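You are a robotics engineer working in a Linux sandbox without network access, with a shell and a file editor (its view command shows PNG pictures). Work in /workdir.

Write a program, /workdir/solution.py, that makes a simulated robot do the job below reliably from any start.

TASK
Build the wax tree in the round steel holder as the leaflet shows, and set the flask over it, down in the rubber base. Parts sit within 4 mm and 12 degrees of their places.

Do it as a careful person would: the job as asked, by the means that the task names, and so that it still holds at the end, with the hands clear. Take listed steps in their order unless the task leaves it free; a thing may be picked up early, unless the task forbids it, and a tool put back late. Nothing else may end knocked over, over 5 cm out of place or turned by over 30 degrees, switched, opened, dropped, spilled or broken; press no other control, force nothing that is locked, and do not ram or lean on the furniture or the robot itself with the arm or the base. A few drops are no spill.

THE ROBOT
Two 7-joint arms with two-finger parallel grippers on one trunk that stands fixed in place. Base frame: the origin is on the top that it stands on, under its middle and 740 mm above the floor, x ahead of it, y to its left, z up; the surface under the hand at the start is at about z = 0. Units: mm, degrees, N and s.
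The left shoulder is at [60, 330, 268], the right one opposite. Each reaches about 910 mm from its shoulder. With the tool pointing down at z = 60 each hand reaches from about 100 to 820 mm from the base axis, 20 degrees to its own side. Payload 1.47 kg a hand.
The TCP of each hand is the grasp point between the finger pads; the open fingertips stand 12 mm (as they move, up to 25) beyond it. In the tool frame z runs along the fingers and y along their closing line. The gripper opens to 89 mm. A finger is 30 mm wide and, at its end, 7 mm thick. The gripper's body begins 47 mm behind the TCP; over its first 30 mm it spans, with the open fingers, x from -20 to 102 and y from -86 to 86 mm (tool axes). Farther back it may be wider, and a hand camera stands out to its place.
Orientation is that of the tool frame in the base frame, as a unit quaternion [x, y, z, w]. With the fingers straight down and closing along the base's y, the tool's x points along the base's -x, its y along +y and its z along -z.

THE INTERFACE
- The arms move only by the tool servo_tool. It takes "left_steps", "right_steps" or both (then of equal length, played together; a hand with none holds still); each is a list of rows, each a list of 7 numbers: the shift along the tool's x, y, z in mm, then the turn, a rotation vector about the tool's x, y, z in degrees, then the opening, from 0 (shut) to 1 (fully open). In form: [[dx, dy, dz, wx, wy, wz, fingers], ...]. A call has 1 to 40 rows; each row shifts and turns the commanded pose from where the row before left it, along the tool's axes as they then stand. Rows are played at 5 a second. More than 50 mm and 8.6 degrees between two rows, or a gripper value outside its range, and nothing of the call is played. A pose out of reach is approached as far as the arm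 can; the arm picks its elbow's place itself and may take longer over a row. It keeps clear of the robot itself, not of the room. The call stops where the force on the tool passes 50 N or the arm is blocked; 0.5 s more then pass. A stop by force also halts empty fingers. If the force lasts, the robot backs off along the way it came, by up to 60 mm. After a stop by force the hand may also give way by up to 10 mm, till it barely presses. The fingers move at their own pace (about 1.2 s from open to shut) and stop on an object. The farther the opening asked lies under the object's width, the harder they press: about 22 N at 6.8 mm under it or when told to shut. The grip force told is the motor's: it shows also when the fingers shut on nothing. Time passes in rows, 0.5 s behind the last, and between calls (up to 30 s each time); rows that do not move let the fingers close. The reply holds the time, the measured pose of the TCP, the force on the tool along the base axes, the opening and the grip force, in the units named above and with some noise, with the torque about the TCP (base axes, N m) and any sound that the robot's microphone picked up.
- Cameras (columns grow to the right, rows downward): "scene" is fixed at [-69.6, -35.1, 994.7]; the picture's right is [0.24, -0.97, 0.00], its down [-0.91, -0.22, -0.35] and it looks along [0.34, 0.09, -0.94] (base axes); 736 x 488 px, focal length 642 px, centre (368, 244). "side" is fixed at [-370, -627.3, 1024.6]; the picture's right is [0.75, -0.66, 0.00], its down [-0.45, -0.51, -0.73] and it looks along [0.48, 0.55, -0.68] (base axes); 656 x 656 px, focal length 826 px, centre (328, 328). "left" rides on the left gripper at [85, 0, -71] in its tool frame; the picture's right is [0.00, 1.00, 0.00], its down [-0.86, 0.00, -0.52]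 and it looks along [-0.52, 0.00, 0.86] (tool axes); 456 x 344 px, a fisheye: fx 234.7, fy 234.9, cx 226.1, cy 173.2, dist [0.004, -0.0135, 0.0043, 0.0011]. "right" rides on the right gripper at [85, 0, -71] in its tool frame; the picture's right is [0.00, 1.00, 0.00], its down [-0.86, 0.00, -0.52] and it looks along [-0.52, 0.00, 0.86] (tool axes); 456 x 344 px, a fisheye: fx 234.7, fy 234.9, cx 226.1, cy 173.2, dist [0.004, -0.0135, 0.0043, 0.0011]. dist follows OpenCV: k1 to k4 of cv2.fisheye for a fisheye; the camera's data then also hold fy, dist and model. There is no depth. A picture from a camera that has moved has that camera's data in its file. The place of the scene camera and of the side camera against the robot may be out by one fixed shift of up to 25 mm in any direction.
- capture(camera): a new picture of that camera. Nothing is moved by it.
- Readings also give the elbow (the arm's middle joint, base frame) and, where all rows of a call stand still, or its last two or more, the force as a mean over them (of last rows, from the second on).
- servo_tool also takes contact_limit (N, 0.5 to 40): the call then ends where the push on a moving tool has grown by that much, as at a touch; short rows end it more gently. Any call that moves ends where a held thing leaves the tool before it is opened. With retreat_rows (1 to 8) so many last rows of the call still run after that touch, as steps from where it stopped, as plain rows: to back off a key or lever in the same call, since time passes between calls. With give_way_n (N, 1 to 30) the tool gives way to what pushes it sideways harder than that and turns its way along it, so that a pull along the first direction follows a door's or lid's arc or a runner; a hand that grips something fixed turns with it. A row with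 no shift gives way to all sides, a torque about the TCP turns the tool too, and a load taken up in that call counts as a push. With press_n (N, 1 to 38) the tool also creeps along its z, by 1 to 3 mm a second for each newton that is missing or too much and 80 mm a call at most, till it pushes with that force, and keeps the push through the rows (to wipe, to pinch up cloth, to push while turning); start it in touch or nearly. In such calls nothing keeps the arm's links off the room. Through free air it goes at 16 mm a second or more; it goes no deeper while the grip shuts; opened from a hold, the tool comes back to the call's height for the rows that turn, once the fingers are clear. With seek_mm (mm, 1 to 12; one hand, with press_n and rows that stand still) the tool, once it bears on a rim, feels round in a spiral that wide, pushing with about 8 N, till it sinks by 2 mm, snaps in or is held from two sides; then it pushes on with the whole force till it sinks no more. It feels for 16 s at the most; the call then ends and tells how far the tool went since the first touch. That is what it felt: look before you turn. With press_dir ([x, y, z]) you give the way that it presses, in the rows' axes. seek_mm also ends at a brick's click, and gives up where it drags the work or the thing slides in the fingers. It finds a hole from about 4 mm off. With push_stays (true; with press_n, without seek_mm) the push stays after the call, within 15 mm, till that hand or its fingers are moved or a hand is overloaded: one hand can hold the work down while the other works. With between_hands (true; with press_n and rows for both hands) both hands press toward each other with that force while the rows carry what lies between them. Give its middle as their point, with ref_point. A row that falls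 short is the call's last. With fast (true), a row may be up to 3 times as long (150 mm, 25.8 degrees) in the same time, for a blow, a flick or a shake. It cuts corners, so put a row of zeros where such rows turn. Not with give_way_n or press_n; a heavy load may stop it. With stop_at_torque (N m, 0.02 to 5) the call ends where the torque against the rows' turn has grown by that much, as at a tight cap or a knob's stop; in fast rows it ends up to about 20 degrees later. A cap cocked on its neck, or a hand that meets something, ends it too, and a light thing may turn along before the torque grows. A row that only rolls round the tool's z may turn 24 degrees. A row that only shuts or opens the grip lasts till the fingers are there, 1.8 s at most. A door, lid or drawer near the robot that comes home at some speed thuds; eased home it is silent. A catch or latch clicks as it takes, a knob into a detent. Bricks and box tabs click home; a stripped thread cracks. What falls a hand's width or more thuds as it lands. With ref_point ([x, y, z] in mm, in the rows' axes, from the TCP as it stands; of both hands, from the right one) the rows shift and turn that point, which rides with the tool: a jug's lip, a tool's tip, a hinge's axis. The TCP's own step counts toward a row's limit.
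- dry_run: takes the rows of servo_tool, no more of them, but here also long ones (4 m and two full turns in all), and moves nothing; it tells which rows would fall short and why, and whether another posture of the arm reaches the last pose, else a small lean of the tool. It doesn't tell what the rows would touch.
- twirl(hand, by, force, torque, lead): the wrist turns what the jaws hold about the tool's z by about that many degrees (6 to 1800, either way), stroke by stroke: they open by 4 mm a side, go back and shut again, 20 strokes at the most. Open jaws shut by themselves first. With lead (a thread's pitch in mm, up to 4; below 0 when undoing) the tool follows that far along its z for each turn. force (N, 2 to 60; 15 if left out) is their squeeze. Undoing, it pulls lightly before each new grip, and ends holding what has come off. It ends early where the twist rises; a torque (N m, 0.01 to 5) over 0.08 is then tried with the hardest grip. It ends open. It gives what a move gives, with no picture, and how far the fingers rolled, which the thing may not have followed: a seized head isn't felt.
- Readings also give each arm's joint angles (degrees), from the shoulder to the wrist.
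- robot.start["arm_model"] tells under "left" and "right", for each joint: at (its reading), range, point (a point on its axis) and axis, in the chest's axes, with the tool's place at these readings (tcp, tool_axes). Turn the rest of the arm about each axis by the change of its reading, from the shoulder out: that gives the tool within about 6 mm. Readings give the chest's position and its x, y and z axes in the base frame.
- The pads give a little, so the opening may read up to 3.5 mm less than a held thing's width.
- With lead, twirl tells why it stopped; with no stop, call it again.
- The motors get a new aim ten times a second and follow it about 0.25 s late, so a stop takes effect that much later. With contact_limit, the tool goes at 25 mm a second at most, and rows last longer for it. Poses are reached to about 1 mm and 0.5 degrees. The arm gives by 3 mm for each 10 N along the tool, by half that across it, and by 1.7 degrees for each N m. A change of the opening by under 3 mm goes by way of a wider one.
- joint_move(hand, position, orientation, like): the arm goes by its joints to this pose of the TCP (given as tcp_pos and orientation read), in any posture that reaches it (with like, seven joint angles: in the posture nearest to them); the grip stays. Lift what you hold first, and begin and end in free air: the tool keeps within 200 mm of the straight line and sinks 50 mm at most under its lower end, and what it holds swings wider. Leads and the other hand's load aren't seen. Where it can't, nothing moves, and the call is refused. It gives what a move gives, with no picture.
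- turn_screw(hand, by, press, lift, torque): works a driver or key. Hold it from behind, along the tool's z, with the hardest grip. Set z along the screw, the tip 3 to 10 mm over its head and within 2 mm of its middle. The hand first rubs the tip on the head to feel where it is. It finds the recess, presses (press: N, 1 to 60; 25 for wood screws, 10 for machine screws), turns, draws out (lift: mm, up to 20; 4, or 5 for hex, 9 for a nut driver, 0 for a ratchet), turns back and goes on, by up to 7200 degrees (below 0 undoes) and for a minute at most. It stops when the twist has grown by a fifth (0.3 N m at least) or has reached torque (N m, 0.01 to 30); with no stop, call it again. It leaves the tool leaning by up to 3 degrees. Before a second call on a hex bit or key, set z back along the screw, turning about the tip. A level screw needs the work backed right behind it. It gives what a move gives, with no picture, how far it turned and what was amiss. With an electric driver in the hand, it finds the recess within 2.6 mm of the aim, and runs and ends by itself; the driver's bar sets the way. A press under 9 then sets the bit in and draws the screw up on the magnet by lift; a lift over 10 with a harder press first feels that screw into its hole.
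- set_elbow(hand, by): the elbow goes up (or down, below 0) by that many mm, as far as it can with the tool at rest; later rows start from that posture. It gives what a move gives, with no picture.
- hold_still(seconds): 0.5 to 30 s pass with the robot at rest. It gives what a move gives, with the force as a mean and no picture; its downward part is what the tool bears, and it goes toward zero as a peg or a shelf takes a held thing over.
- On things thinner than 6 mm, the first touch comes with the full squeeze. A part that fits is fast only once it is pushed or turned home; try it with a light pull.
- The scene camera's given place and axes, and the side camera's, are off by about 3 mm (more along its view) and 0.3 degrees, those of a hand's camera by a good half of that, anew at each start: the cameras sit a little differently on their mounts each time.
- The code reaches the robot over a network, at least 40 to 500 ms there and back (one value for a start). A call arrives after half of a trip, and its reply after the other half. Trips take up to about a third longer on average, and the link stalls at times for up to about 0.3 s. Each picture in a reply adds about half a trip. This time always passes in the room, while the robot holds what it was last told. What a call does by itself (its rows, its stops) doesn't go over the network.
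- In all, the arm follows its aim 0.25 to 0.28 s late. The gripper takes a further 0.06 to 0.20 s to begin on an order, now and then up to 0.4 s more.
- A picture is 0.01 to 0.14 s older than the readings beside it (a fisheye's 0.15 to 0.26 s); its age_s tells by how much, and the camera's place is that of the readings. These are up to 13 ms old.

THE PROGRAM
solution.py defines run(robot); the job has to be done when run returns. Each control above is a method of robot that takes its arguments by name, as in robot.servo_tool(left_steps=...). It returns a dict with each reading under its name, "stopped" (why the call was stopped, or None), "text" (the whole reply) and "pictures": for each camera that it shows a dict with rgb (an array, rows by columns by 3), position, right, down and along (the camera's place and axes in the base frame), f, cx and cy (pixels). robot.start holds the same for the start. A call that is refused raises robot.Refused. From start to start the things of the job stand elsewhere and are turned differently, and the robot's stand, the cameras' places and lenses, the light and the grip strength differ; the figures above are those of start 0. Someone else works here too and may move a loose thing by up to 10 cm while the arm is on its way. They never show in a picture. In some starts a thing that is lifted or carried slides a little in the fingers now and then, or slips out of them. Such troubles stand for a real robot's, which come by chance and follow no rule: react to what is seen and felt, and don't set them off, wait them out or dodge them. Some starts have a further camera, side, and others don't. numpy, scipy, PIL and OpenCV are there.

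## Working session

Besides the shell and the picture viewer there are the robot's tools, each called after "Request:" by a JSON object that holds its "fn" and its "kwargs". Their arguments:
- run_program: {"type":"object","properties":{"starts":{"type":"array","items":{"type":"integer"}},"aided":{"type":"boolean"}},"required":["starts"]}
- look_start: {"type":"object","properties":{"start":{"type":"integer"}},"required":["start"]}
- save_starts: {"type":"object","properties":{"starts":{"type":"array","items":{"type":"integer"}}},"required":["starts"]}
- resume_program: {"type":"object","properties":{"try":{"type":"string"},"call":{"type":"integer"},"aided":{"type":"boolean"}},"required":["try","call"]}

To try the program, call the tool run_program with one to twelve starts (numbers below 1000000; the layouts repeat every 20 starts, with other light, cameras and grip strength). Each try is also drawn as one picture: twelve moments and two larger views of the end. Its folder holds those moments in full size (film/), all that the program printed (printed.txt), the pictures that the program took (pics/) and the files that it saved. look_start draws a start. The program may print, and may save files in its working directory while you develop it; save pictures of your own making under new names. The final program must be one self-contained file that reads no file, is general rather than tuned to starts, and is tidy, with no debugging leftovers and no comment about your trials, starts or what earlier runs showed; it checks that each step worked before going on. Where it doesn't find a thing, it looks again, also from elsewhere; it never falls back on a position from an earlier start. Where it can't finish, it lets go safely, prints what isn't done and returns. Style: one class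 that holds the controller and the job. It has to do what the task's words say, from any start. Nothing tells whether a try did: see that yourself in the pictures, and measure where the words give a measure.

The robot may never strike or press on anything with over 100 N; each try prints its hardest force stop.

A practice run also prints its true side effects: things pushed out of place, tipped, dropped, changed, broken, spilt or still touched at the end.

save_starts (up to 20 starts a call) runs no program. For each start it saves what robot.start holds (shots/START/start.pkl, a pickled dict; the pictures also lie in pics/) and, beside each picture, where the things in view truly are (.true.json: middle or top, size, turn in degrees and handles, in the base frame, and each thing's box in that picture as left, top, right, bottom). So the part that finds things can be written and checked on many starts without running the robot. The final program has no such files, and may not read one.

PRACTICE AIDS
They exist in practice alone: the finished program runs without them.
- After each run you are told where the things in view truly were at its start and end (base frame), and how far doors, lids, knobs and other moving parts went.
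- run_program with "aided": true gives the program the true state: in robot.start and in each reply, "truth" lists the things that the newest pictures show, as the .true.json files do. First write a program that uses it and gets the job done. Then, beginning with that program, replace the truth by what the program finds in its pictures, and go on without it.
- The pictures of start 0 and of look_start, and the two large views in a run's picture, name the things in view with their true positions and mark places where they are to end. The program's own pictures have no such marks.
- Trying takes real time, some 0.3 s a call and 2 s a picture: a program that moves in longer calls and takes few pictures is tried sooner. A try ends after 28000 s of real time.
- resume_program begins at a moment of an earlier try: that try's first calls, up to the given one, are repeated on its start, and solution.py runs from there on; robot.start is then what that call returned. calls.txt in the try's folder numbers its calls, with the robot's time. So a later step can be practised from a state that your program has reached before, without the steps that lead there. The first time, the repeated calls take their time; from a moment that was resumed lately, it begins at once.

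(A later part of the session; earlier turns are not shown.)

View /workdir/v/m0.png

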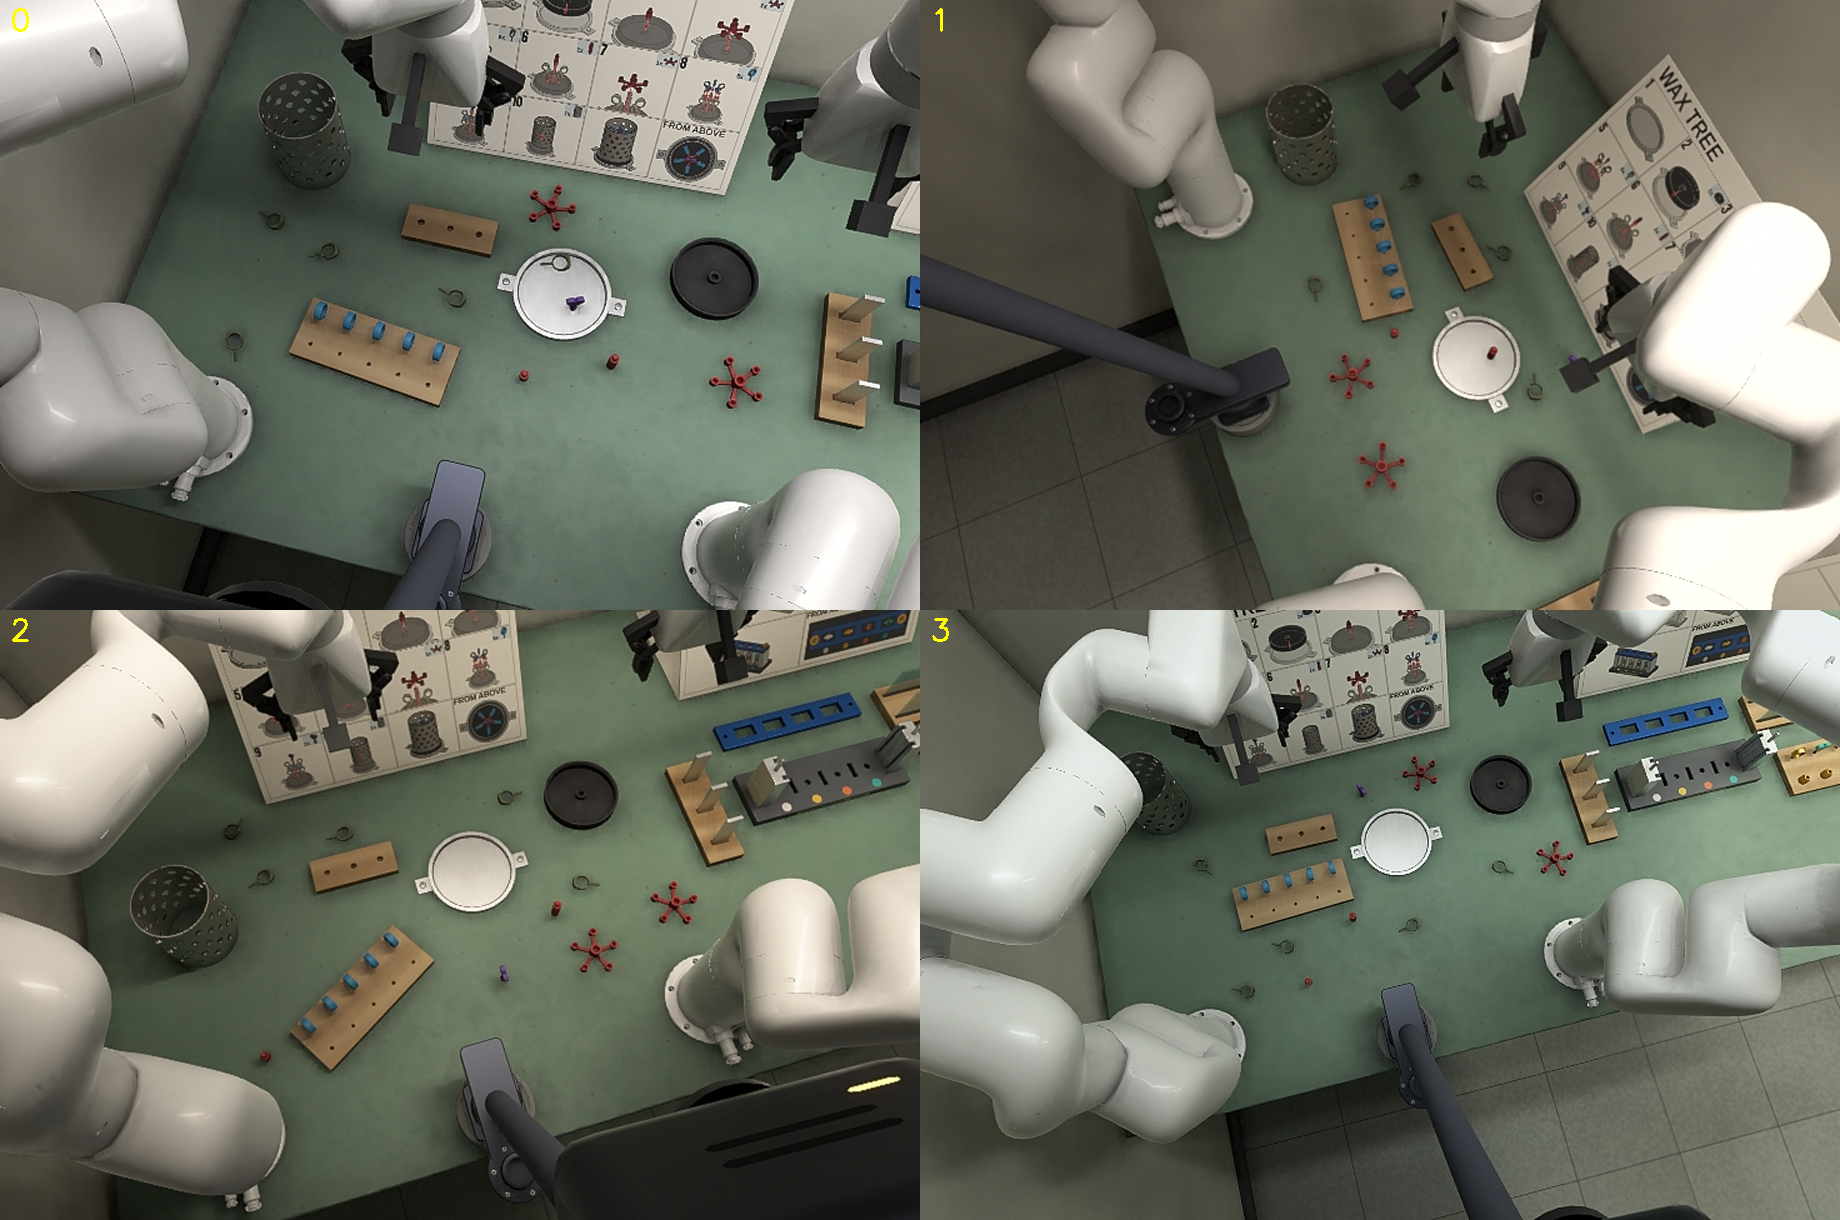

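View /workdir/v/m1.png

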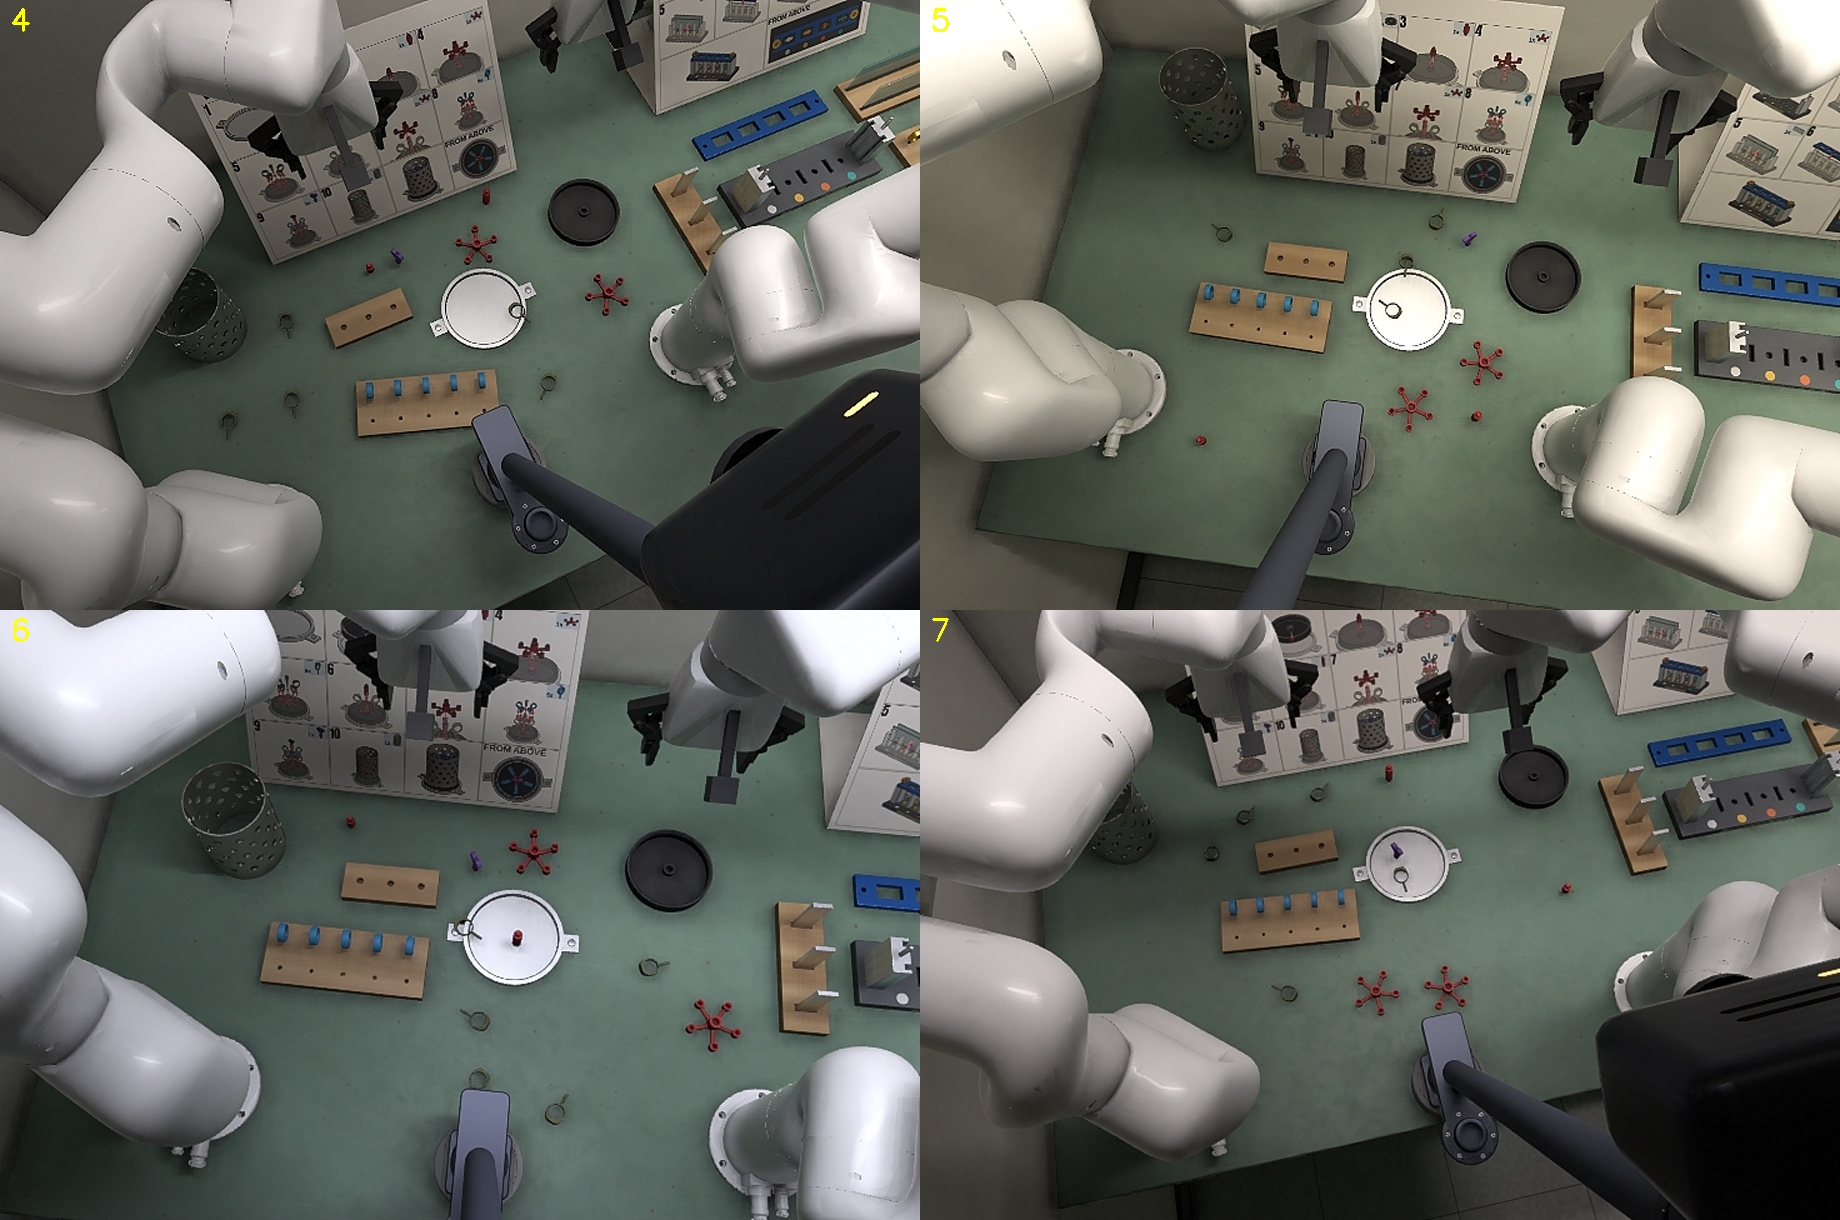

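View /workdir/v/m2.png

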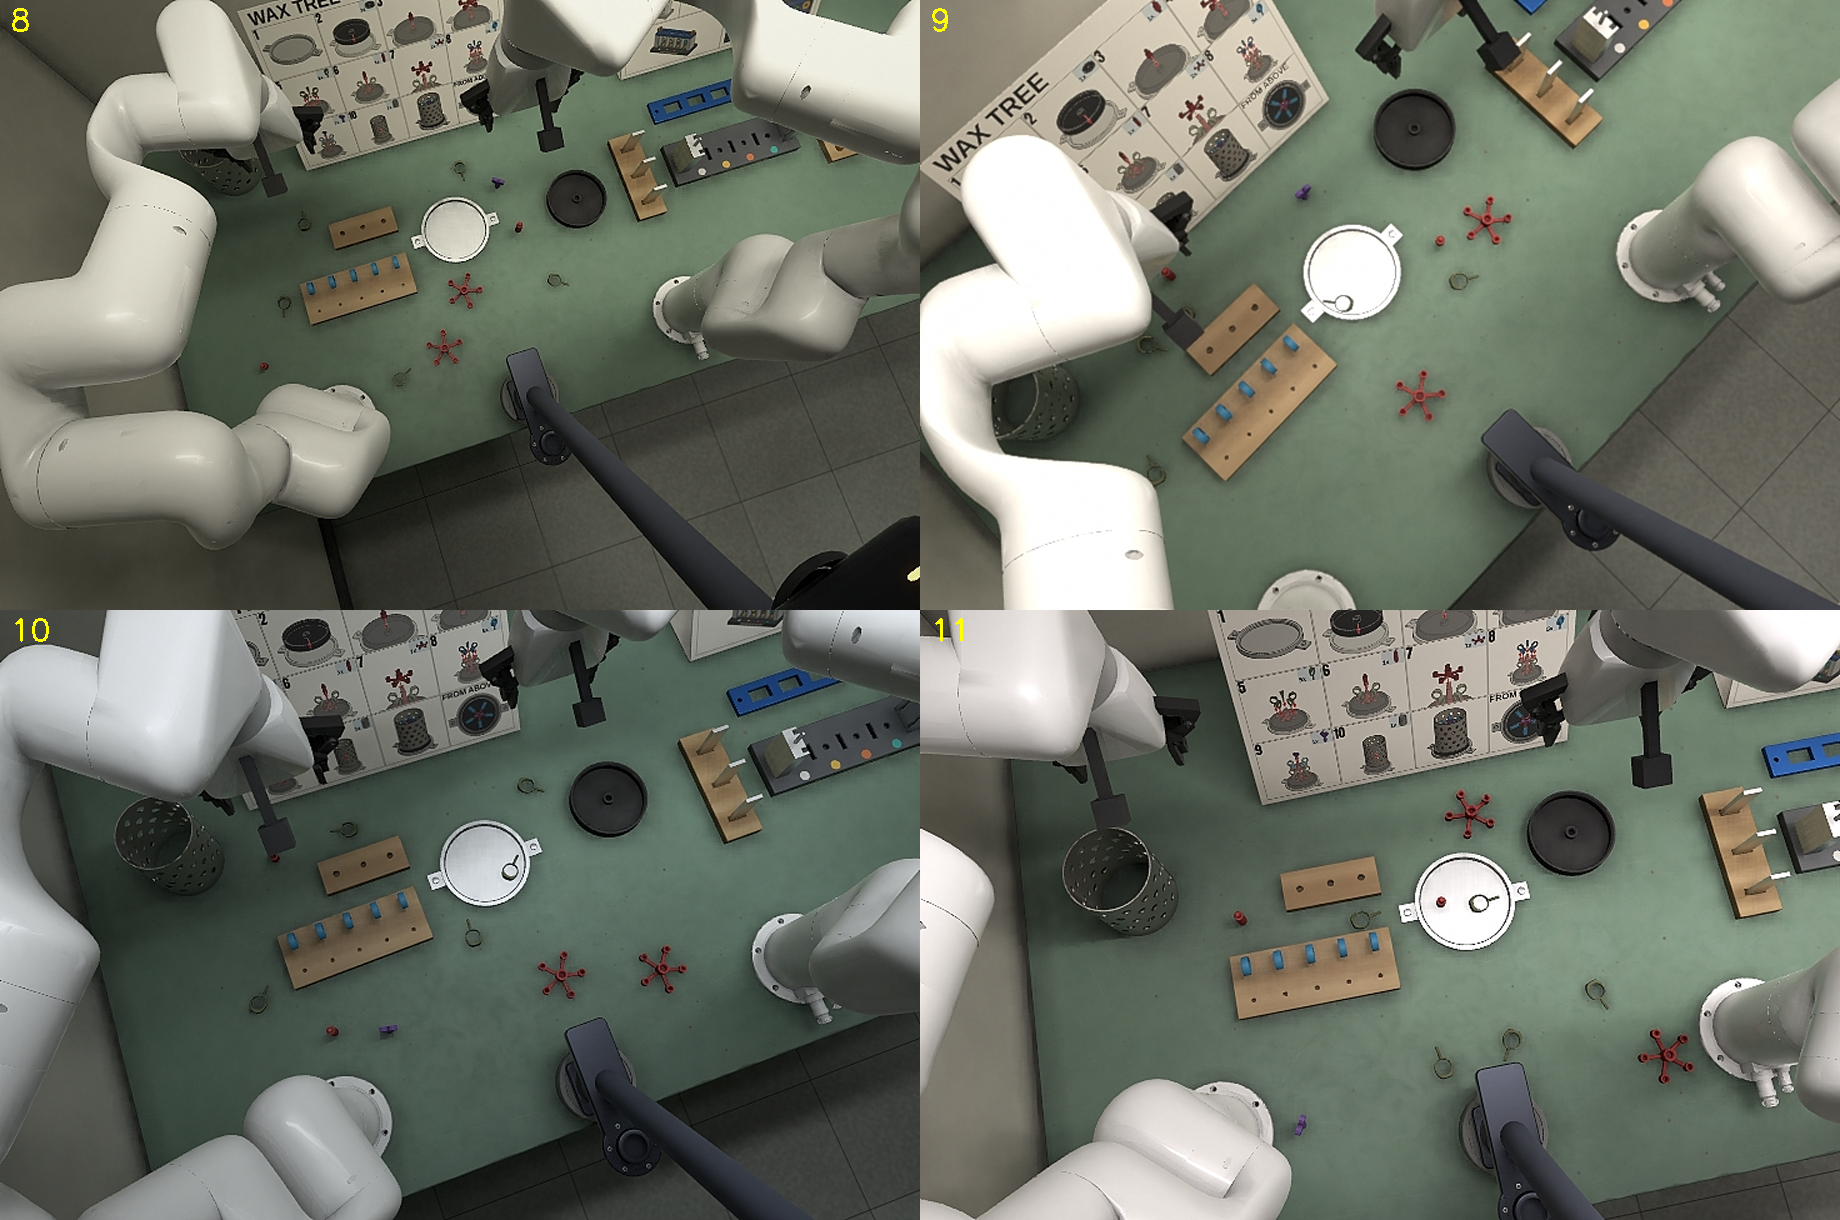

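View /workdir/v/m3.png

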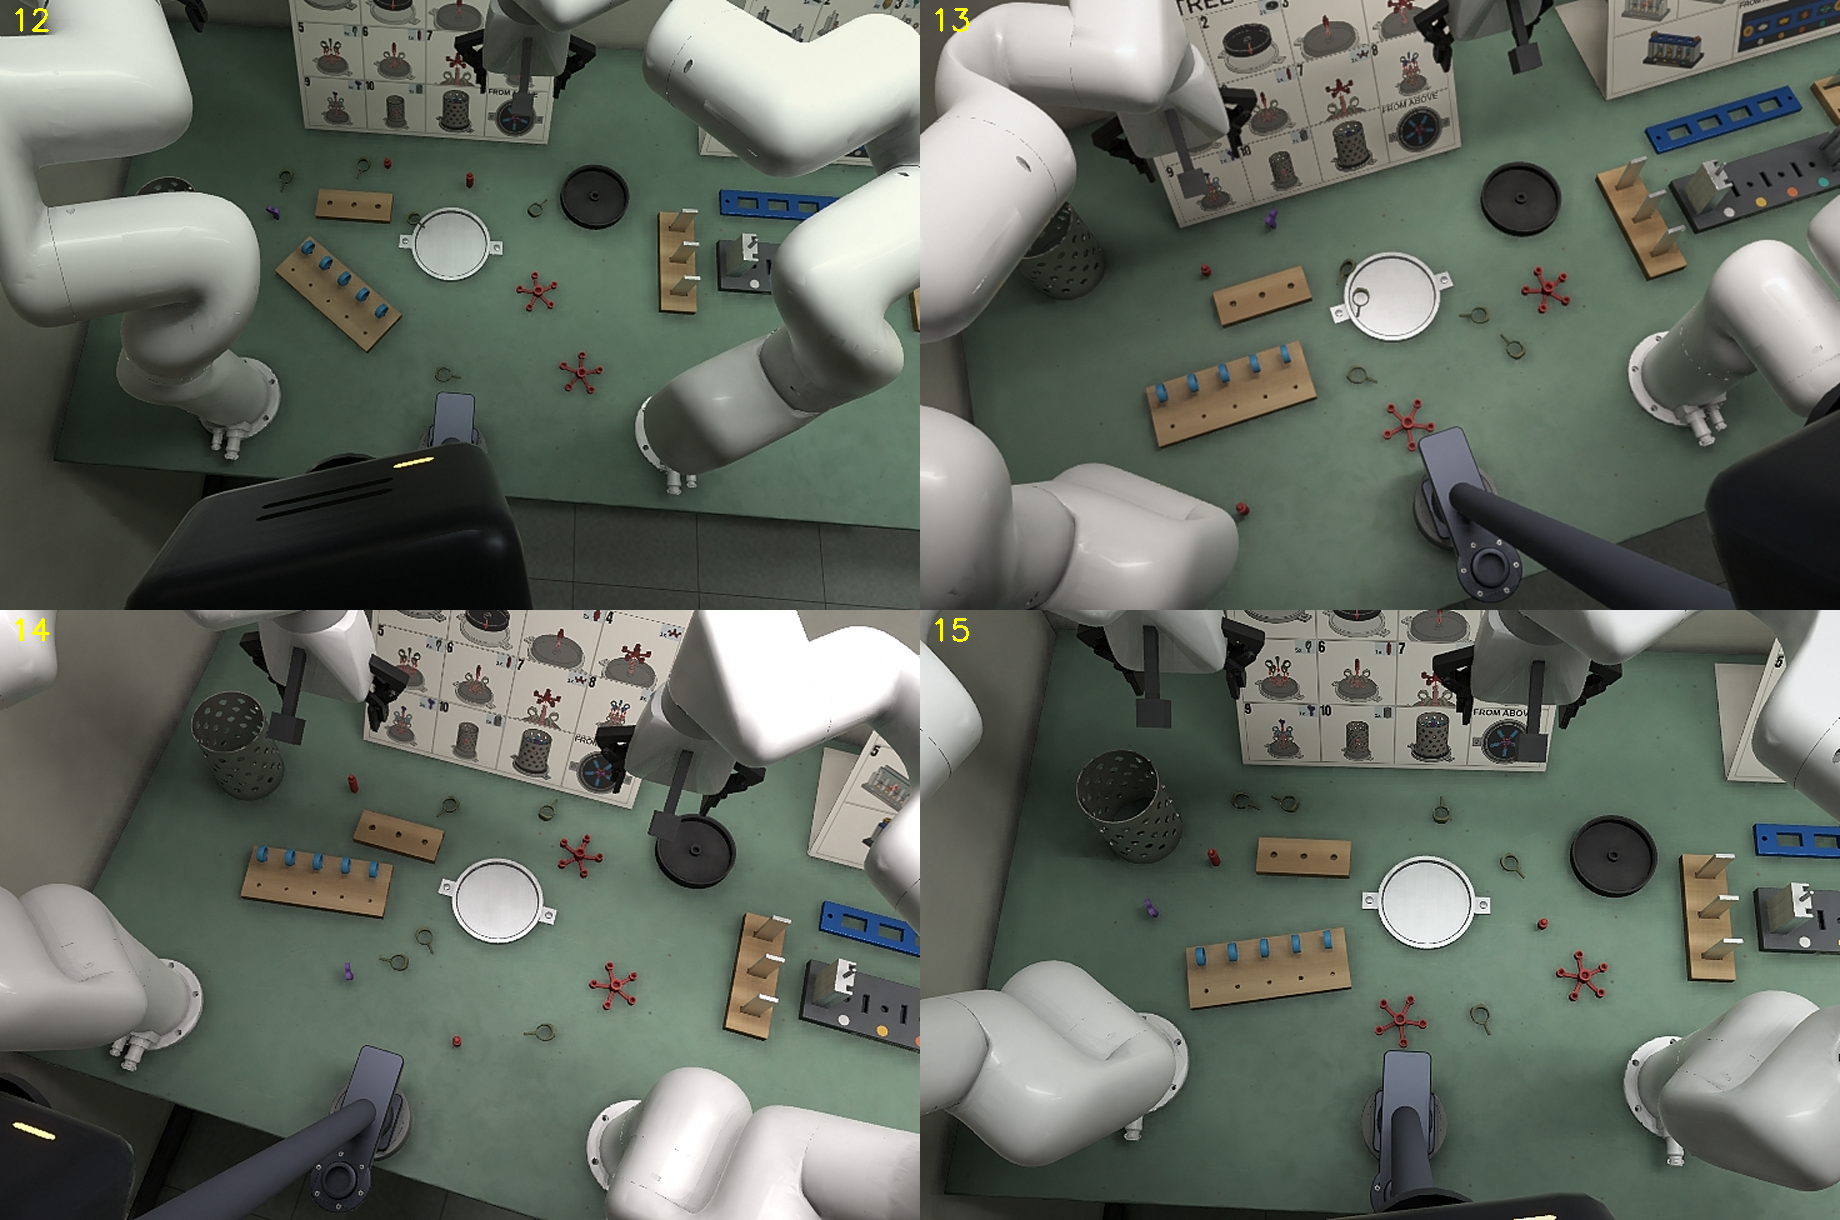

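View /workdir/v/m4.png

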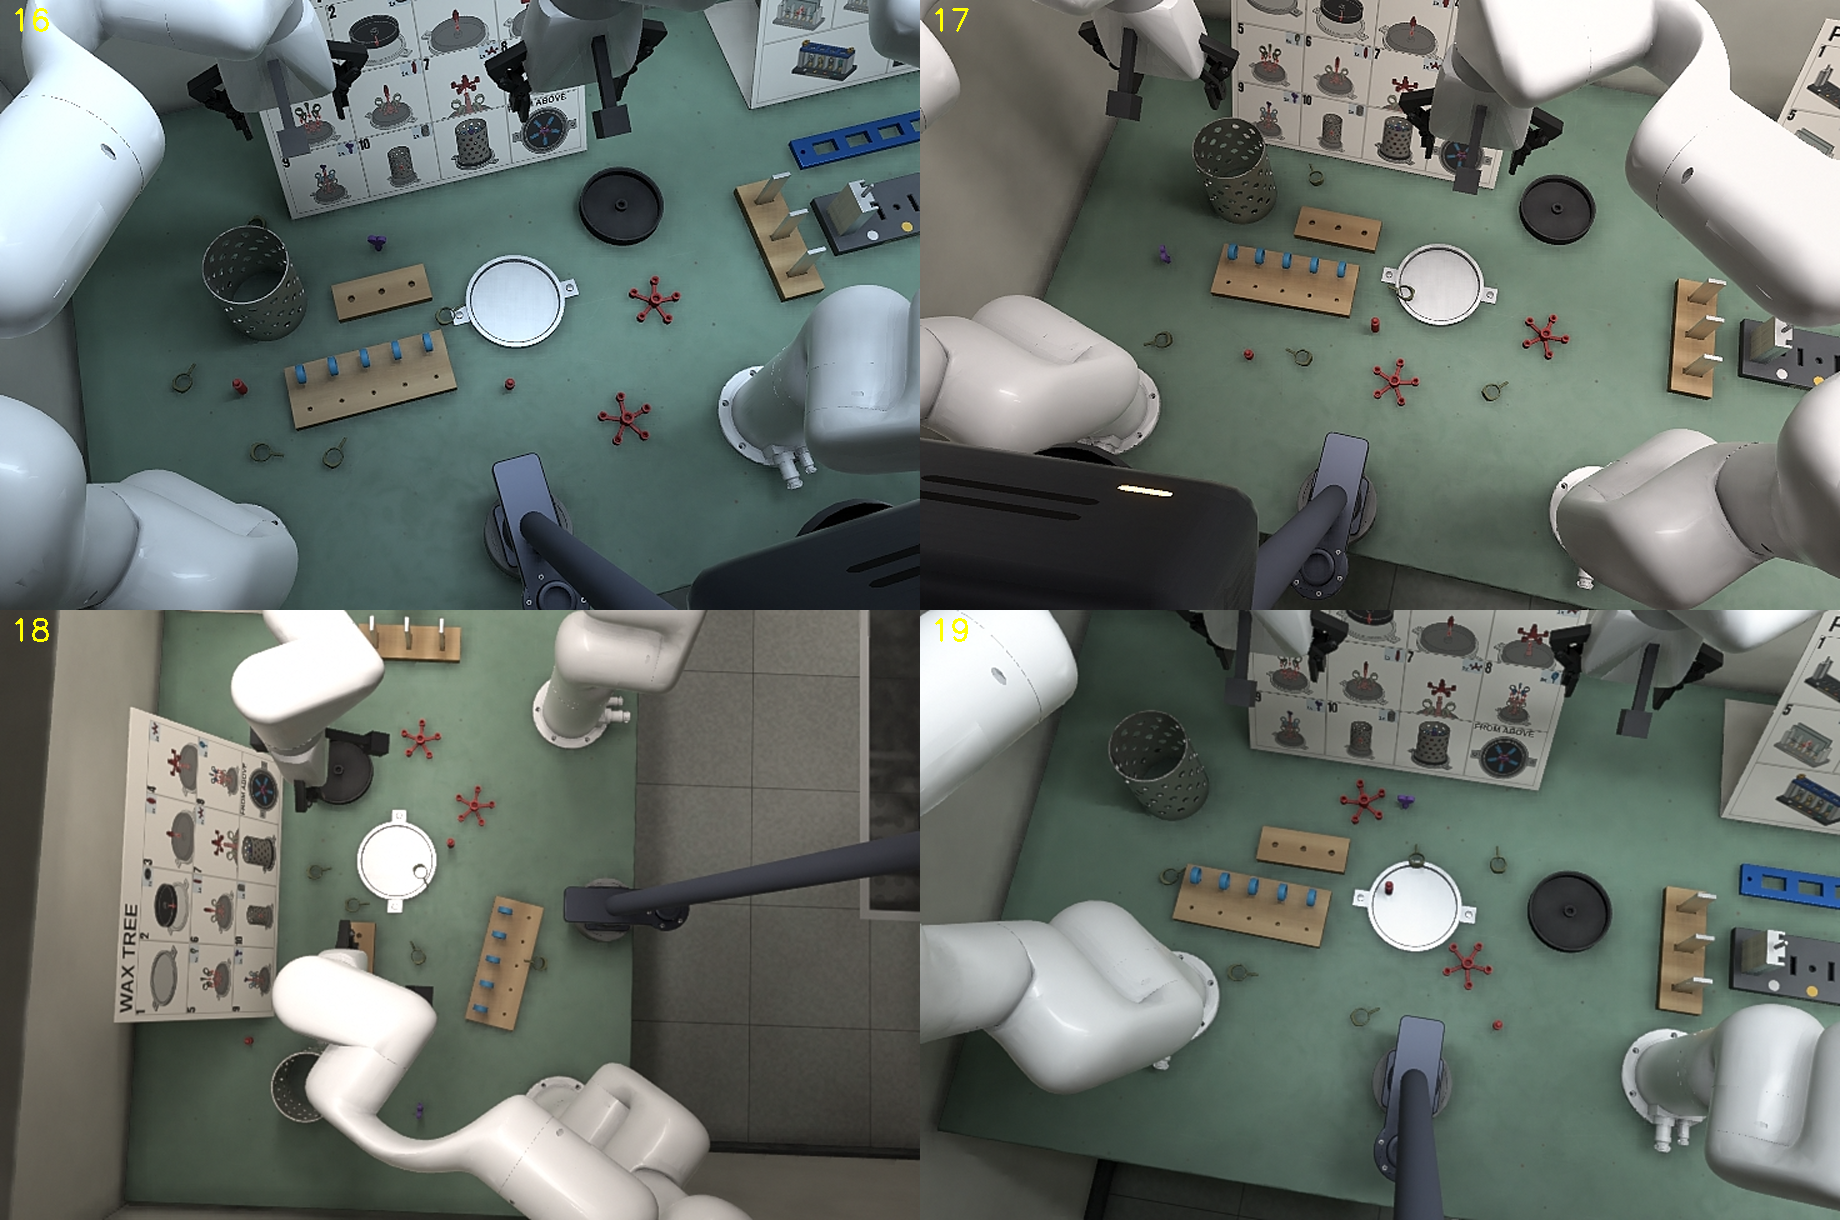

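```bash
cd /workdir; cat > tr.py <<'E'
import json,glob,pickle
def truth(s):
    T=[]
    for f in glob.glob(f'/workdir/shots/{s}/pics/*.true.json'):
        for t in json.load(open(f))['things']:
            if not any(u['name']==t['name'] and u['centre']==t['centre'] for u in T): T.append(t)
    return sorted(T,key=lambda t:t['name'])
if __name__=='__main__':
  for s in range(20):
    T=truth(s)
    print(s,len(T),' | '.join('%s %d,%d,%d y%d t%d'%(''.join(w[0] for w in t['name'].split()),*t['centre'],t['yaw'],t['tilt']) for t in T if 'blue' not in t['name'] or t['tilt']>0), '|| blue', [(int(t['centre'][0]),int(t['centre'][1]),int(t['yaw'])) for t in T if 'blue' in t['name']][::4])
E
python3 tr.py
```

```text
0 16 gsp 168,325,4 y110 t85 | gsp 354,339,4 y-20 t85 | gsp 322,253,4 y27 t85 | gsp 377,-53,8 y16 t85 | gsp 302,71,4 y-19 t85 | lwt 255,-149,23 y-2 t0 | php 320,-87,22 y112 t0 | rsb 404,-260,10 y-164 t0 | swt 214,-45,14 y-148 t0 | wr 462,-31,9 y81 t0 | wr 273,-306,9 y119 t0 || blue [(231, 224, -6), (214, 65, -6)]
1 16 gsp 368,243,4 y104 t85 | gsp 473,197,4 y-148 t85 | gsp 157,126,4 y162 t85 | gsp 447,74,4 y40 t85 | gsp 398,-142,4 y-26 t85 | lwt 356,-78,27 y-89 t0 | php 461,-136,18 y121 t0 | rsb 326,-284,10 y-69 t0 | swt 239,10,14 y-5 t0 | wr 144,-160,9 y-134 t0 | wr 156,-23,9 y-105 t0 || blue [(290, 218, -8), (266, 60, -8)]
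2 16 gsp 510,253,4 y-135 t85 | gsp 413,233,4 y17 t85 | gsp 452,105,4 y2 t85 | gsp 273,-227,4 y159 t85 | gsp 444,-164,4 y-174 t85 | lwt 240,-166,23 y-91 t0 | php 168,-66,18 y1 t0 | rsb 411,-266,10 y-86 t0 | swt 152,272,14 y86 t0 | wr 171,-199,9 y148 t0 | wr 205,-339,9 y-1 t0 || blue [(172, 206, 32), (258, 71, 32)]
3 16 gsp 139,256,4 y-23 t85 | gsp 375,281,4 y124 t85 | gsp 200,173,4 y-26 t85 | gsp 241,-246,4 y140 t85 | gsp 179,-52,4 y11 t85 | lwt 216,40,23 y145 t0 | php 442,-30,18 y-155 t0 | rsb 397,-285,10 y-28 t0 | swt 126,141,14 y-7 t0 | wr 235,-338,9 y-148 t0 | wr 461,-147,9 y99 t0 || blue [(302, 215, 3), (309, 55, 3)]
4 16 gsp 214,244,4 y80 t85 | gsp 222,339,4 y65 t85 | gsp 332,213,4 y81 t85 | gsp 89,-104,4 y40 t85 | gsp 204,-117,12 y112 t97 | lwt 401,-149,23 y104 t0 | php 362,19,18 y-155 t0 | rsb 320,-282,10 y118 t0 | swt 365,64,14 y-97 t0 | wr 334,-104,9 y-72 t0 | wr 180,-255,9 y-50 t0 || blue [(181, 134, -18), (130, -18, -18)]
5 16 gsp 328,239,4 y-34 t85 | gsp 73,14,4 y174 t85 | gsp 394,-100,4 y-108 t85 | gsp 236,-41,8 y-31 t85 | gsp 304,-59,11 y89 t105 | lwt 87,-184,23 y-125 t0 | php 356,-150,18 y131 t0 | rsb 313,-269,10 y144 t0 | swt 6,199,14 y180 t0 | wr 87,-91,9 y-90 t0 | wr 171,-192,9 y41 t0 || blue [(218, 227, -2), (214, 67, -2)]
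6 16 gsp 177,21,4 y-26 t85 | gsp 288,37,13 y148 t94 | gsp 96,12,4 y53 t85 | gsp 268,-202,4 y-160 t85 | gsp 78,-90,4 y-118 t85 | lwt 278,-24,27 y75 t0 | php 379,37,18 y32 t0 | rsb 399,-216,10 y-28 t0 | swt 425,210,14 y179 t0 | wr 198,-272,9 y-162 t0 | wr 408,-35,9 y165 t0 || blue [(255, 268, -1), (253, 108, -1)]
7 16 gsp 176,201,4 y-38 t85 | gsp 477,210,4 y-138 t85 | gsp 494,88,4 y-139 t85 | gsp 311,-6,8 y95 t85 | gsp 427,273,4 y-101 t85 | lwt 492,-24,23 y175 t0 | php 352,-6,22 y28 t0 | rsb 446,-255,10 y-86 t0 | swt 244,-247,14 y122 t0 | wr 143,70,9 y-87 t0 | wr 128,-32,9 y-130 t0 || blue [(309, 252, -6), (293, 92, -6)]
8 16 gsp 103,204,4 y-153 t85 | gsp 183,-124,4 y145 t85 | gsp 291,377,4 y-109 t85 | gsp 448,-16,4 y92 t85 | gsp 444,299,4 y-96 t85 | lwt 300,-83,23 y-165 t0 | php 396,-73,18 y-126 t0 | rsb 324,-208,10 y78 t0 | swt 195,435,14 y64 t0 | wr 128,114,9 y6 t0 | wr 218,48,9 y-13 t0 || blue [(302, 315, 0), (302, 155, 0)]
9 16 gsp 321,23,8 y-52 t85 | gsp 225,-120,4 y151 t85 | gsp 450,235,4 y119 t85 | gsp 451,186,4 y-3 t85 | gsp 332,340,4 y-107 t85 | lwt 501,155,23 y-176 t0 | php 457,-47,18 y86 t0 | rsb 419,-220,10 y112 t0 | swt 284,-132,14 y-29 t0 | wr 160,31,9 y34 t0 | wr 263,-197,9 y107 t0 || blue [(316, 264, 2), (321, 104, 2)]
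10 16 gsp 456,206,4 y-15 t85 | gsp 259,388,4 y-134 t85 | gsp 425,-76,4 y143 t85 | gsp 318,-5,8 y-134 t85 | gsp 248,83,4 y-92 t85 | lwt 180,306,23 y-52 t0 | php 157,234,18 y79 t0 | rsb 366,-172,10 y-94 t0 | swt 445,311,14 y4 t0 | wr 150,-11,9 y133 t0 | wr 112,-149,9 y53 t0 || blue [(314, 319, 1), (318, 159, 1)]
11 16 gsp 291,108,4 y-168 t85 | gsp 97,-35,4 y58 t85 | gsp 94,52,4 y-83 t85 | gsp 281,-45,8 y-171 t85 | gsp 136,-159,4 y110 t85 | lwt 316,264,23 y92 t0 | php 53,232,18 y153 t0 | rsb 349,-175,10 y-90 t0 | swt 289,12,18 y-175 t0 | wr 49,-218,9 y175 t0 | wr 404,-56,9 y33 t0 || blue [(252, 265, 0), (252, 105, 0)]
12 16 gsp 432,319,4 y81 t85 | gsp 371,89,11 y138 t105 | gsp 465,193,4 y73 t85 | gsp 120,16,4 y174 t85 | gsp 416,-110,4 y-130 t85 | lwt 446,7,23 y140 t0 | php 363,321,18 y-107 t0 | rsb 438,-201,10 y-84 t0 | swt 472,149,14 y174 t0 | wr 264,-112,9 y174 t0 | wr 135,-187,9 y-57 t0 || blue [(302, 254, -37), (206, 126, -37)]
13 16 gsp 193,53,4 y142 t85 | gsp 291,24,8 y63 t85 | gsp 227,-115,4 y-20 t85 | gsp 340,30,8 y40 t88 | gsp 171,-146,4 y-70 t85 | lwt 78,241,23 y56 t0 | php 442,102,18 y133 t0 | rsb 368,-240,10 y-69 t0 | swt 401,207,14 y-92 t0 | wr 118,20,9 y117 t0 | wr 229,-224,9 y19 t0 || blue [(246, 299, 0), (245, 139, 0)]
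14 16 gsp 210,43,4 y4 t85 | gsp 251,7,4 y133 t85 | gsp 172,-175,4 y21 t85 | gsp 459,43,4 y60 t85 | gsp 502,-104,4 y-109 t85 | lwt 448,183,23 y-72 t0 | php 172,92,18 y25 t0 | rsb 492,-322,10 y8 t0 | swt 127,-74,14 y-51 t0 | wr 442,-164,9 y82 t0 | wr 262,-254,9 y-170 t0 || blue [(299, 265, 8), (322, 107, 8)]
15 16 gsp 421,230,4 y160 t85 | gsp 426,179,4 y-24 t85 | gsp 134,-95,4 y116 t85 | gsp 343,-136,4 y134 t85 | gsp 424,-37,4 y-91 t85 | lwt 331,261,23 y136 t0 | php 255,334,18 y28 t0 | rsb 362,-267,10 y59 t0 | swt 261,-171,14 y-90 t0 | wr 195,-220,9 y172 t0 | wr 128,6,9 y-7 t0 || blue [(193, 261, 10), (222, 104, 10)]
16 16 gsp 293,15,6 y-162 t93 | gsp 296,359,4 y-130 t85 | gsp 174,276,4 y158 t85 | gsp 154,195,4 y-134 t85 | gsp 478,242,4 y45 t85 | lwt 259,292,23 y118 t0 | php 408,85,18 y71 t0 | rsb 382,-247,10 y-75 t0 | swt 179,-31,14 y-105 t0 | wr 242,-243,9 y142 t0 | wr 103,-158,9 y85 t0 || blue [(252, 215, 0), (252, 55, 0)]
17 16 gsp 481,155,4 y-55 t85 | gsp 189,104,4 y-16 t85 | gsp 166,304,4 y26 t85 | gsp 312,-17,13 y-5 t98 | gsp 200,-176,4 y-136 t85 | lwt 249,6,23 y-71 t0 | php 290,329,18 y-155 t0 | rsb 495,-221,10 y83 t0 | swt 172,170,14 y97 t0 | wr 288,-231,9 y-70 t0 | wr 180,-34,9 y157 t0 || blue [(312, 231, 2), (318, 71, 2)]
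18 16 gsp 398,4,4 y99 t85 | gsp 107,87,13 y-97 t113 | gsp 462,-49,4 y107 t85 | gsp 294,-46,11 y30 t95 | gsp 300,77,4 y-151 t85 | lwt 250,-99,23 y-141 t0 | php 282,326,18 y-95 t0 | rsb 438,-216,10 y-167 t0 | swt 559,229,14 y-166 t0 | wr 307,-275,9 y-3 t0 | wr 217,-166,9 y62 t0 || blue [(193, 164, -12), (159, 7, -12)]
19 16 gsp 80,72,4 y-146 t85 | gsp 108,243,4 y-177 t85 | gsp 309,38,9 y-81 t68 | gsp 323,-75,4 y-81 t85 | gsp 231,366,4 y-143 t85 | lwt 250,68,27 y-166 t0 | php 381,65,18 y-88 t0 | rsb 261,-179,10 y-81 t0 | swt 92,-101,14 y-112 t0 | wr 377,126,9 y-178 t0 | wr 170,-53,9 y65 t0 || blue [(225, 328, -2), (219, 168, -2)]
```

```bash
cd /workdir; cat > cam.py <<'E'
import numpy as np, cv2, json
class Cam:
    def __init__(s,p):
        s.p=np.array(p['position'],float); R=np.array([p['right'],p['down'],p['along']],float)
        u,_,vt=np.linalg.svd(R); s.R=u@vt
        s.f=p['f']; s.fy=p.get('fy',p['f']); s.cx=p['cx']; s.cy=p['cy']; s.k=p.get('dist'); s.fish=p.get('model')=='fisheye'
        s.rgb=p.get('rgb')
    def proj(s,P):
        q=(np.asarray(P,float)-s.p)@s.R.T
        if s.fish:
            r=np.hypot(q[...,0],q[...,1])+1e-12; t=np.arctan2(r,q[...,2]); t2=t*t; k=s.k
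            d=t*(1+t2*(k[0]+t2*(k[1]+t2*(k[2]+t2*k[3]))))/r
        else: d=1/q[...,2]
        return np.stack([s.cx+s.f*q[...,0]*d,s.cy+s.fy*q[...,1]*d],-1)
    def ray(s,uv):
        uv=np.asarray(uv,float); x=(uv[...,0]-s.cx)/s.f; y=(uv[...,1]-s.cy)/s.fy
        if s.fish:
            d=np.hypot(x,y)+1e-12; t=d.copy(); k=s.k
            for _ in range(8):
                t2=t*t; t=d/(1+t2*(k[0]+t2*(k[1]+t2*(k[2]+t2*k[3]))))
            v=np.stack([x/d*np.sin(t),y/d*np.sin(t),np.cos(t)],-1)
        else:
            v=np.stack([x,y,np.ones_like(x)],-1); v/=np.linalg.norm(v,axis=-1,keepdims=True)
        return v@s.R
    def onz(s,uv,z=0):
        v=s.ray(uv); return s.p+v*((z-s.p[2])/v[...,2])[...,None]
def load(png):
    p=json.load(open(png[:-4]+'.json')); p['rgb']=cv2.imread(png)[...,::-1].copy(); return Cam(p)
def tri(cs,uvs):
    A=np.zeros((3,3));b=np.zeros(3)
    for c,uv in zip(cs,uvs):
        v=c.ray(uv);M=np.eye(3)-np.outer(v,v);A+=M;b+=M@c.p
    return np.linalg.solve(A,b)
E
python3 -c "
from cam import *
a=load('shots/0/pics/000_scene.png');b=load('shots/0/pics/000_side.png');l=load('shots/0/pics/000_left.png');r=load('shots/0/pics/000_right.png')
print(tri([a,b],[(342,114.5),(408.5,298)]),tri([a,b],[(580,155.5),(600,420)]))
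print(a.onz((342,114.5)),a.onz((580,155.5)))
P=b.ray((475.5,147))
for y in (170,180,190,200): print(b.p+P*(y-b.p[1])/P[1])
print('flask',tri([a,b],[(238,84),(332,220)]))
print('holder',a.onz((449.5,235),8),b.onz((430,415),8))
print('mast',tri([a,b],[(353,369),(261,424)]),tri([a,b],[(388,376),(283,444)]))
"
python3 - <<'E'
import pickle
for s in range(20):
    d=pickle.load(open(f'/workdir/shots/{s}/start.pkl','rb'))
    print(s,d['left_tcp_pos'],d['right_tcp_pos'],d['left_joint angles'],d['chest position'],[ (k,v['rgb'].shape[:2],v['f']) for k,v in d['pictures'].items()], d['pictures']['scene']['position'])
E
```

```text
[513.48956646 157.03764371  20.28654698] [ 529.09443852 -257.8791651    24.55101625]
[526.78807375 160.70174498   0.        ] [ 5.46530993e+02 -2.64508685e+02  1.13686838e-13]
[668.08962612 170.         273.74190467]
[681.10968916 180.         264.32439438]
[694.1297522 190.        254.9068841]
[707.14981524 200.         245.48937381]
flask [451.01953321 303.06645706 148.26946191]
holder [341.56723021 -72.05209231   8.        ] [341.49576959 -63.20962038   8.        ]
mast [ 69.84477493  21.64631117 119.53545606] [ 72.07277164 -26.46369393 117.41732359]
0 [377.9, 102.1, 307.6] [371.6, -276.3, 345.0] [44.4, -17.2, -7.6, 121.3, -2.3, 75.8, -142.2] [-0.0, 0.2, 268.0] [('scene', (488, 736), 641.8), ('right', (344, 456), 234.7), ('left', (344, 456), 234.7), ('side', (656, 656), 825.8)] [-69.6 -35.1 994.7]
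1 [374.3, 115.0, 340.1] [416.1, -202.3, 285.2] [44.7, -19.2, -8.5, 117.6, -2.8, 81.4, -142.9] [0.2, 0.1, 268.1] [('scene', (488, 736), 544.1), ('right', (344, 456), 234.7), ('left', (344, 456), 234.7), ('side', (656, 656), 901.2)] [  84.9 -284.9  989.4]
2 [457.7, 68.0, 276.7] [435.6, -363.7, 256.5] [29.0, -0.3, 4.4, 109.2, 0.0, 71.1, -146.6] [-0.1, -0.0, 268.1] [('scene', (488, 736), 584.1), ('right', (344, 456), 234.7), ('left', (344, 456), 234.7), ('side', (656, 656), 682.6)] [-86.7  68.7 999. ]
3 [445.1, 126.5, 268.0] [432.9, -290.8, 265.6] [40.5, -8.0, -11.9, 118.9, -1.8, 69.0, -150.7] [-0.2, 0.1, 268.0] [('scene', (488, 736), 473.2), ('right', (344, 456), 234.7), ('left', (344, 456), 234.7), ('side', (656, 656), 879.5)] [  -8.2   49.1 1045.8]
4 [387.4, 56.6, 310.4] [444.9, -299.8, 249.2] [35.5, -10.4, 4.0, 114.5, 0.8, 75.7, -140.8] [0.0, -0.0, 268.0] [('scene', (488, 736), 562.2), ('right', (344, 456), 234.7), ('left', (344, 456), 234.7), ('side', (656, 656), 754.8)] [ -78.3   99.1 1024.5]
5 [389.3, 42.0, 319.2] [371.9, -275.5, 326.2] [40.5, -8.2, 0.6, 110.8, 0.1, 77.3, -138.9] [-0.0, 0.2, 268.1] [('scene', (488, 736), 514.5), ('right', (344, 456), 234.7), ('left', (344, 456), 234.7), ('side', (656, 656), 627.4)] [-38.1 -62.9 960.1]
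6 [452.7, 95.3, 272.0] [423.4, -187.3, 256.2] [27.5, -3.7, 3.2, 113.8, 0.2, 69.9, -149.3] [-0.1, -0.0, 268.1] [('scene', (488, 736), 670.4), ('right', (344, 456), 234.7), ('left', (344, 456), 234.7), ('side', (656, 656), 901.2)] [ -78.    23.6 1030.4]
7 [433.2, 163.3, 297.2] [375.7, -110.9, 305.0] [39.7, -14.1, -14.0, 119.8, -3.5, 73.9, -152.9] [0.1, 0.1, 268.1] [('scene', (488, 736), 584.2), ('right', (344, 456), 234.7), ('left', (344, 456), 234.7), ('side', (656, 656), 901.2)] [-127.9  129.5 1055.4]
8 [454.8, 267.3, 251.1] [383.0, -81.1, 304.6] [35.1, -15.6, -23.8, 127.8, -6.8, 66.6, -165.2] [-0.2, -0.1, 268.0] [('scene', (488, 736), 450.2), ('right', (344, 456), 234.7), ('left', (344, 456), 234.7), ('side', (656, 656), 570.5)] [   8.4  125.5 1041.2]
9 [432.4, 165.2, 273.5] [413.6, -207.9, 293.7] [39.3, -13.9, -14.0, 123.5, -3.5, 70.0, -153.0] [-0.0, -0.2, 268.0] [('scene', (488, 736), 634.4), ('right', (344, 456), 234.7), ('left', (344, 456), 234.7), ('side', (656, 656), 712.9)] [ 148.9  116.8 1046.8]
10 [392.4, 245.8, 339.4] [454.9, -85.8, 241.3] [71.5, -38.2, -40.2, 122.5, -23.5, 88.7, -141.5] [-0.1, -0.0, 267.9] [('scene', (488, 736), 592.2), ('right', (344, 456), 234.7), ('left', (344, 456), 234.7), ('side', (656, 656), 840.0)] [  43.7  165.6 1044.5]
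11 [431.1, 314.8, 274.2] [367.3, -135.5, 305.0] [41.8, -25.2, -33.5, 129.4, -14.2, 72.6, -164.8] [0.1, 0.1, 268.1] [('scene', (488, 736), 639.2), ('right', (344, 456), 234.7), ('left', (344, 456), 234.7), ('side', (656, 656), 786.7)] [  46.3  136.2 1011.4]
12 [470.4, 397.2, 344.8] [459.6, -55.1, 272.5] [-78.5, -25.3, 55.3, 109.8, 20.6, 85.5, 152.4] [0.0, 0.1, 268.0] [('scene', (488, 736), 546.6), ('right', (344, 456), 234.7), ('left', (344, 456), 234.7), ('side', (656, 656), 861.9)] [-104.7  -16.6 1049.7]
13 [430.0, 170.8, 236.0] [457.0, -186.4, 247.4] [38.6, -13.4, -14.2, 129.2, -3.6, 63.8, -153.7] [-0.0, -0.1, 268.0] [('scene', (488, 736), 624.4), ('right', (344, 456), 234.7), ('left', (344, 456), 234.7), ('side', (656, 656), 696.0)] [-95.1 124.2 988.3]
14 [368.3, 132.4, 343.0] [403.6, -226.7, 286.6] [40.2, -21.8, -6.1, 119.5, -2.3, 82.3, -145.1] [-0.1, -0.2, 268.0] [('scene', (488, 736), 631.4), ('right', (344, 456), 234.7), ('left', (344, 456), 234.7), ('side', (656, 656), 901.2)] [ -76.5 -141.4 1052.7]
15 [396.9, 237.9, 328.9] [381.2, -89.3, 323.3] [35.8, -26.4, -16.1, 124.5, -7.2, 81.1, -157.5] [0.0, 0.2, 267.8] [('scene', (488, 736), 670.4), ('right', (344, 456), 234.7), ('left', (344, 456), 234.7), ('side', (656, 656), 901.2)] [ -81.7   26.4 1056.1]
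16 [440.4, 142.0, 292.6] [369.9, -128.1, 322.5] [40.3, -10.8, -12.8, 117.5, -2.5, 73.0, -151.6] [-0.0, 0.0, 268.2] [('scene', (488, 736), 670.4), ('right', (344, 456), 234.7), ('left', (344, 456), 234.7), ('side', (656, 656), 798.2)] [ -91.7  104.  1032.2]
17 [379.2, 265.5, 310.0] [383.8, -77.7, 283.7] [17.3, -30.2, -4.5, 131.4, -2.3, 78.8, -166.2] [0.1, 0.2, 268.0] [('scene', (488, 736), 587.7), ('right', (344, 456), 234.7), ('left', (344, 456), 234.7), ('side', (656, 656), 901.2)] [-100.   -75.6 1000.4]
18 [365.1, 141.4, 307.4] [432.5, -164.9, 268.9] [36.8, -23.5, -4.2, 126.7, -1.7, 76.7, -146.6] [-0.1, 0.0, 267.8] [('scene', (488, 736), 670.4), ('right', (344, 456), 234.7), ('left', (344, 456), 234.7), ('side', (656, 656), 901.2)] [ 223.8  125.4 1375. ]
19 [405.2, 223.6, 289.7] [438.5, -147.7, 277.4] [37.3, -24.0, -16.9, 129.0, -7.0, 74.2, -156.2] [-0.0, 0.0, 268.0] [('scene', (488, 736), 604.0), ('right', (344, 456), 234.7), ('left', (344, 456), 234.7), ('side', (656, 656), 687.4)] [ -50.    32.4 1018.1]
```

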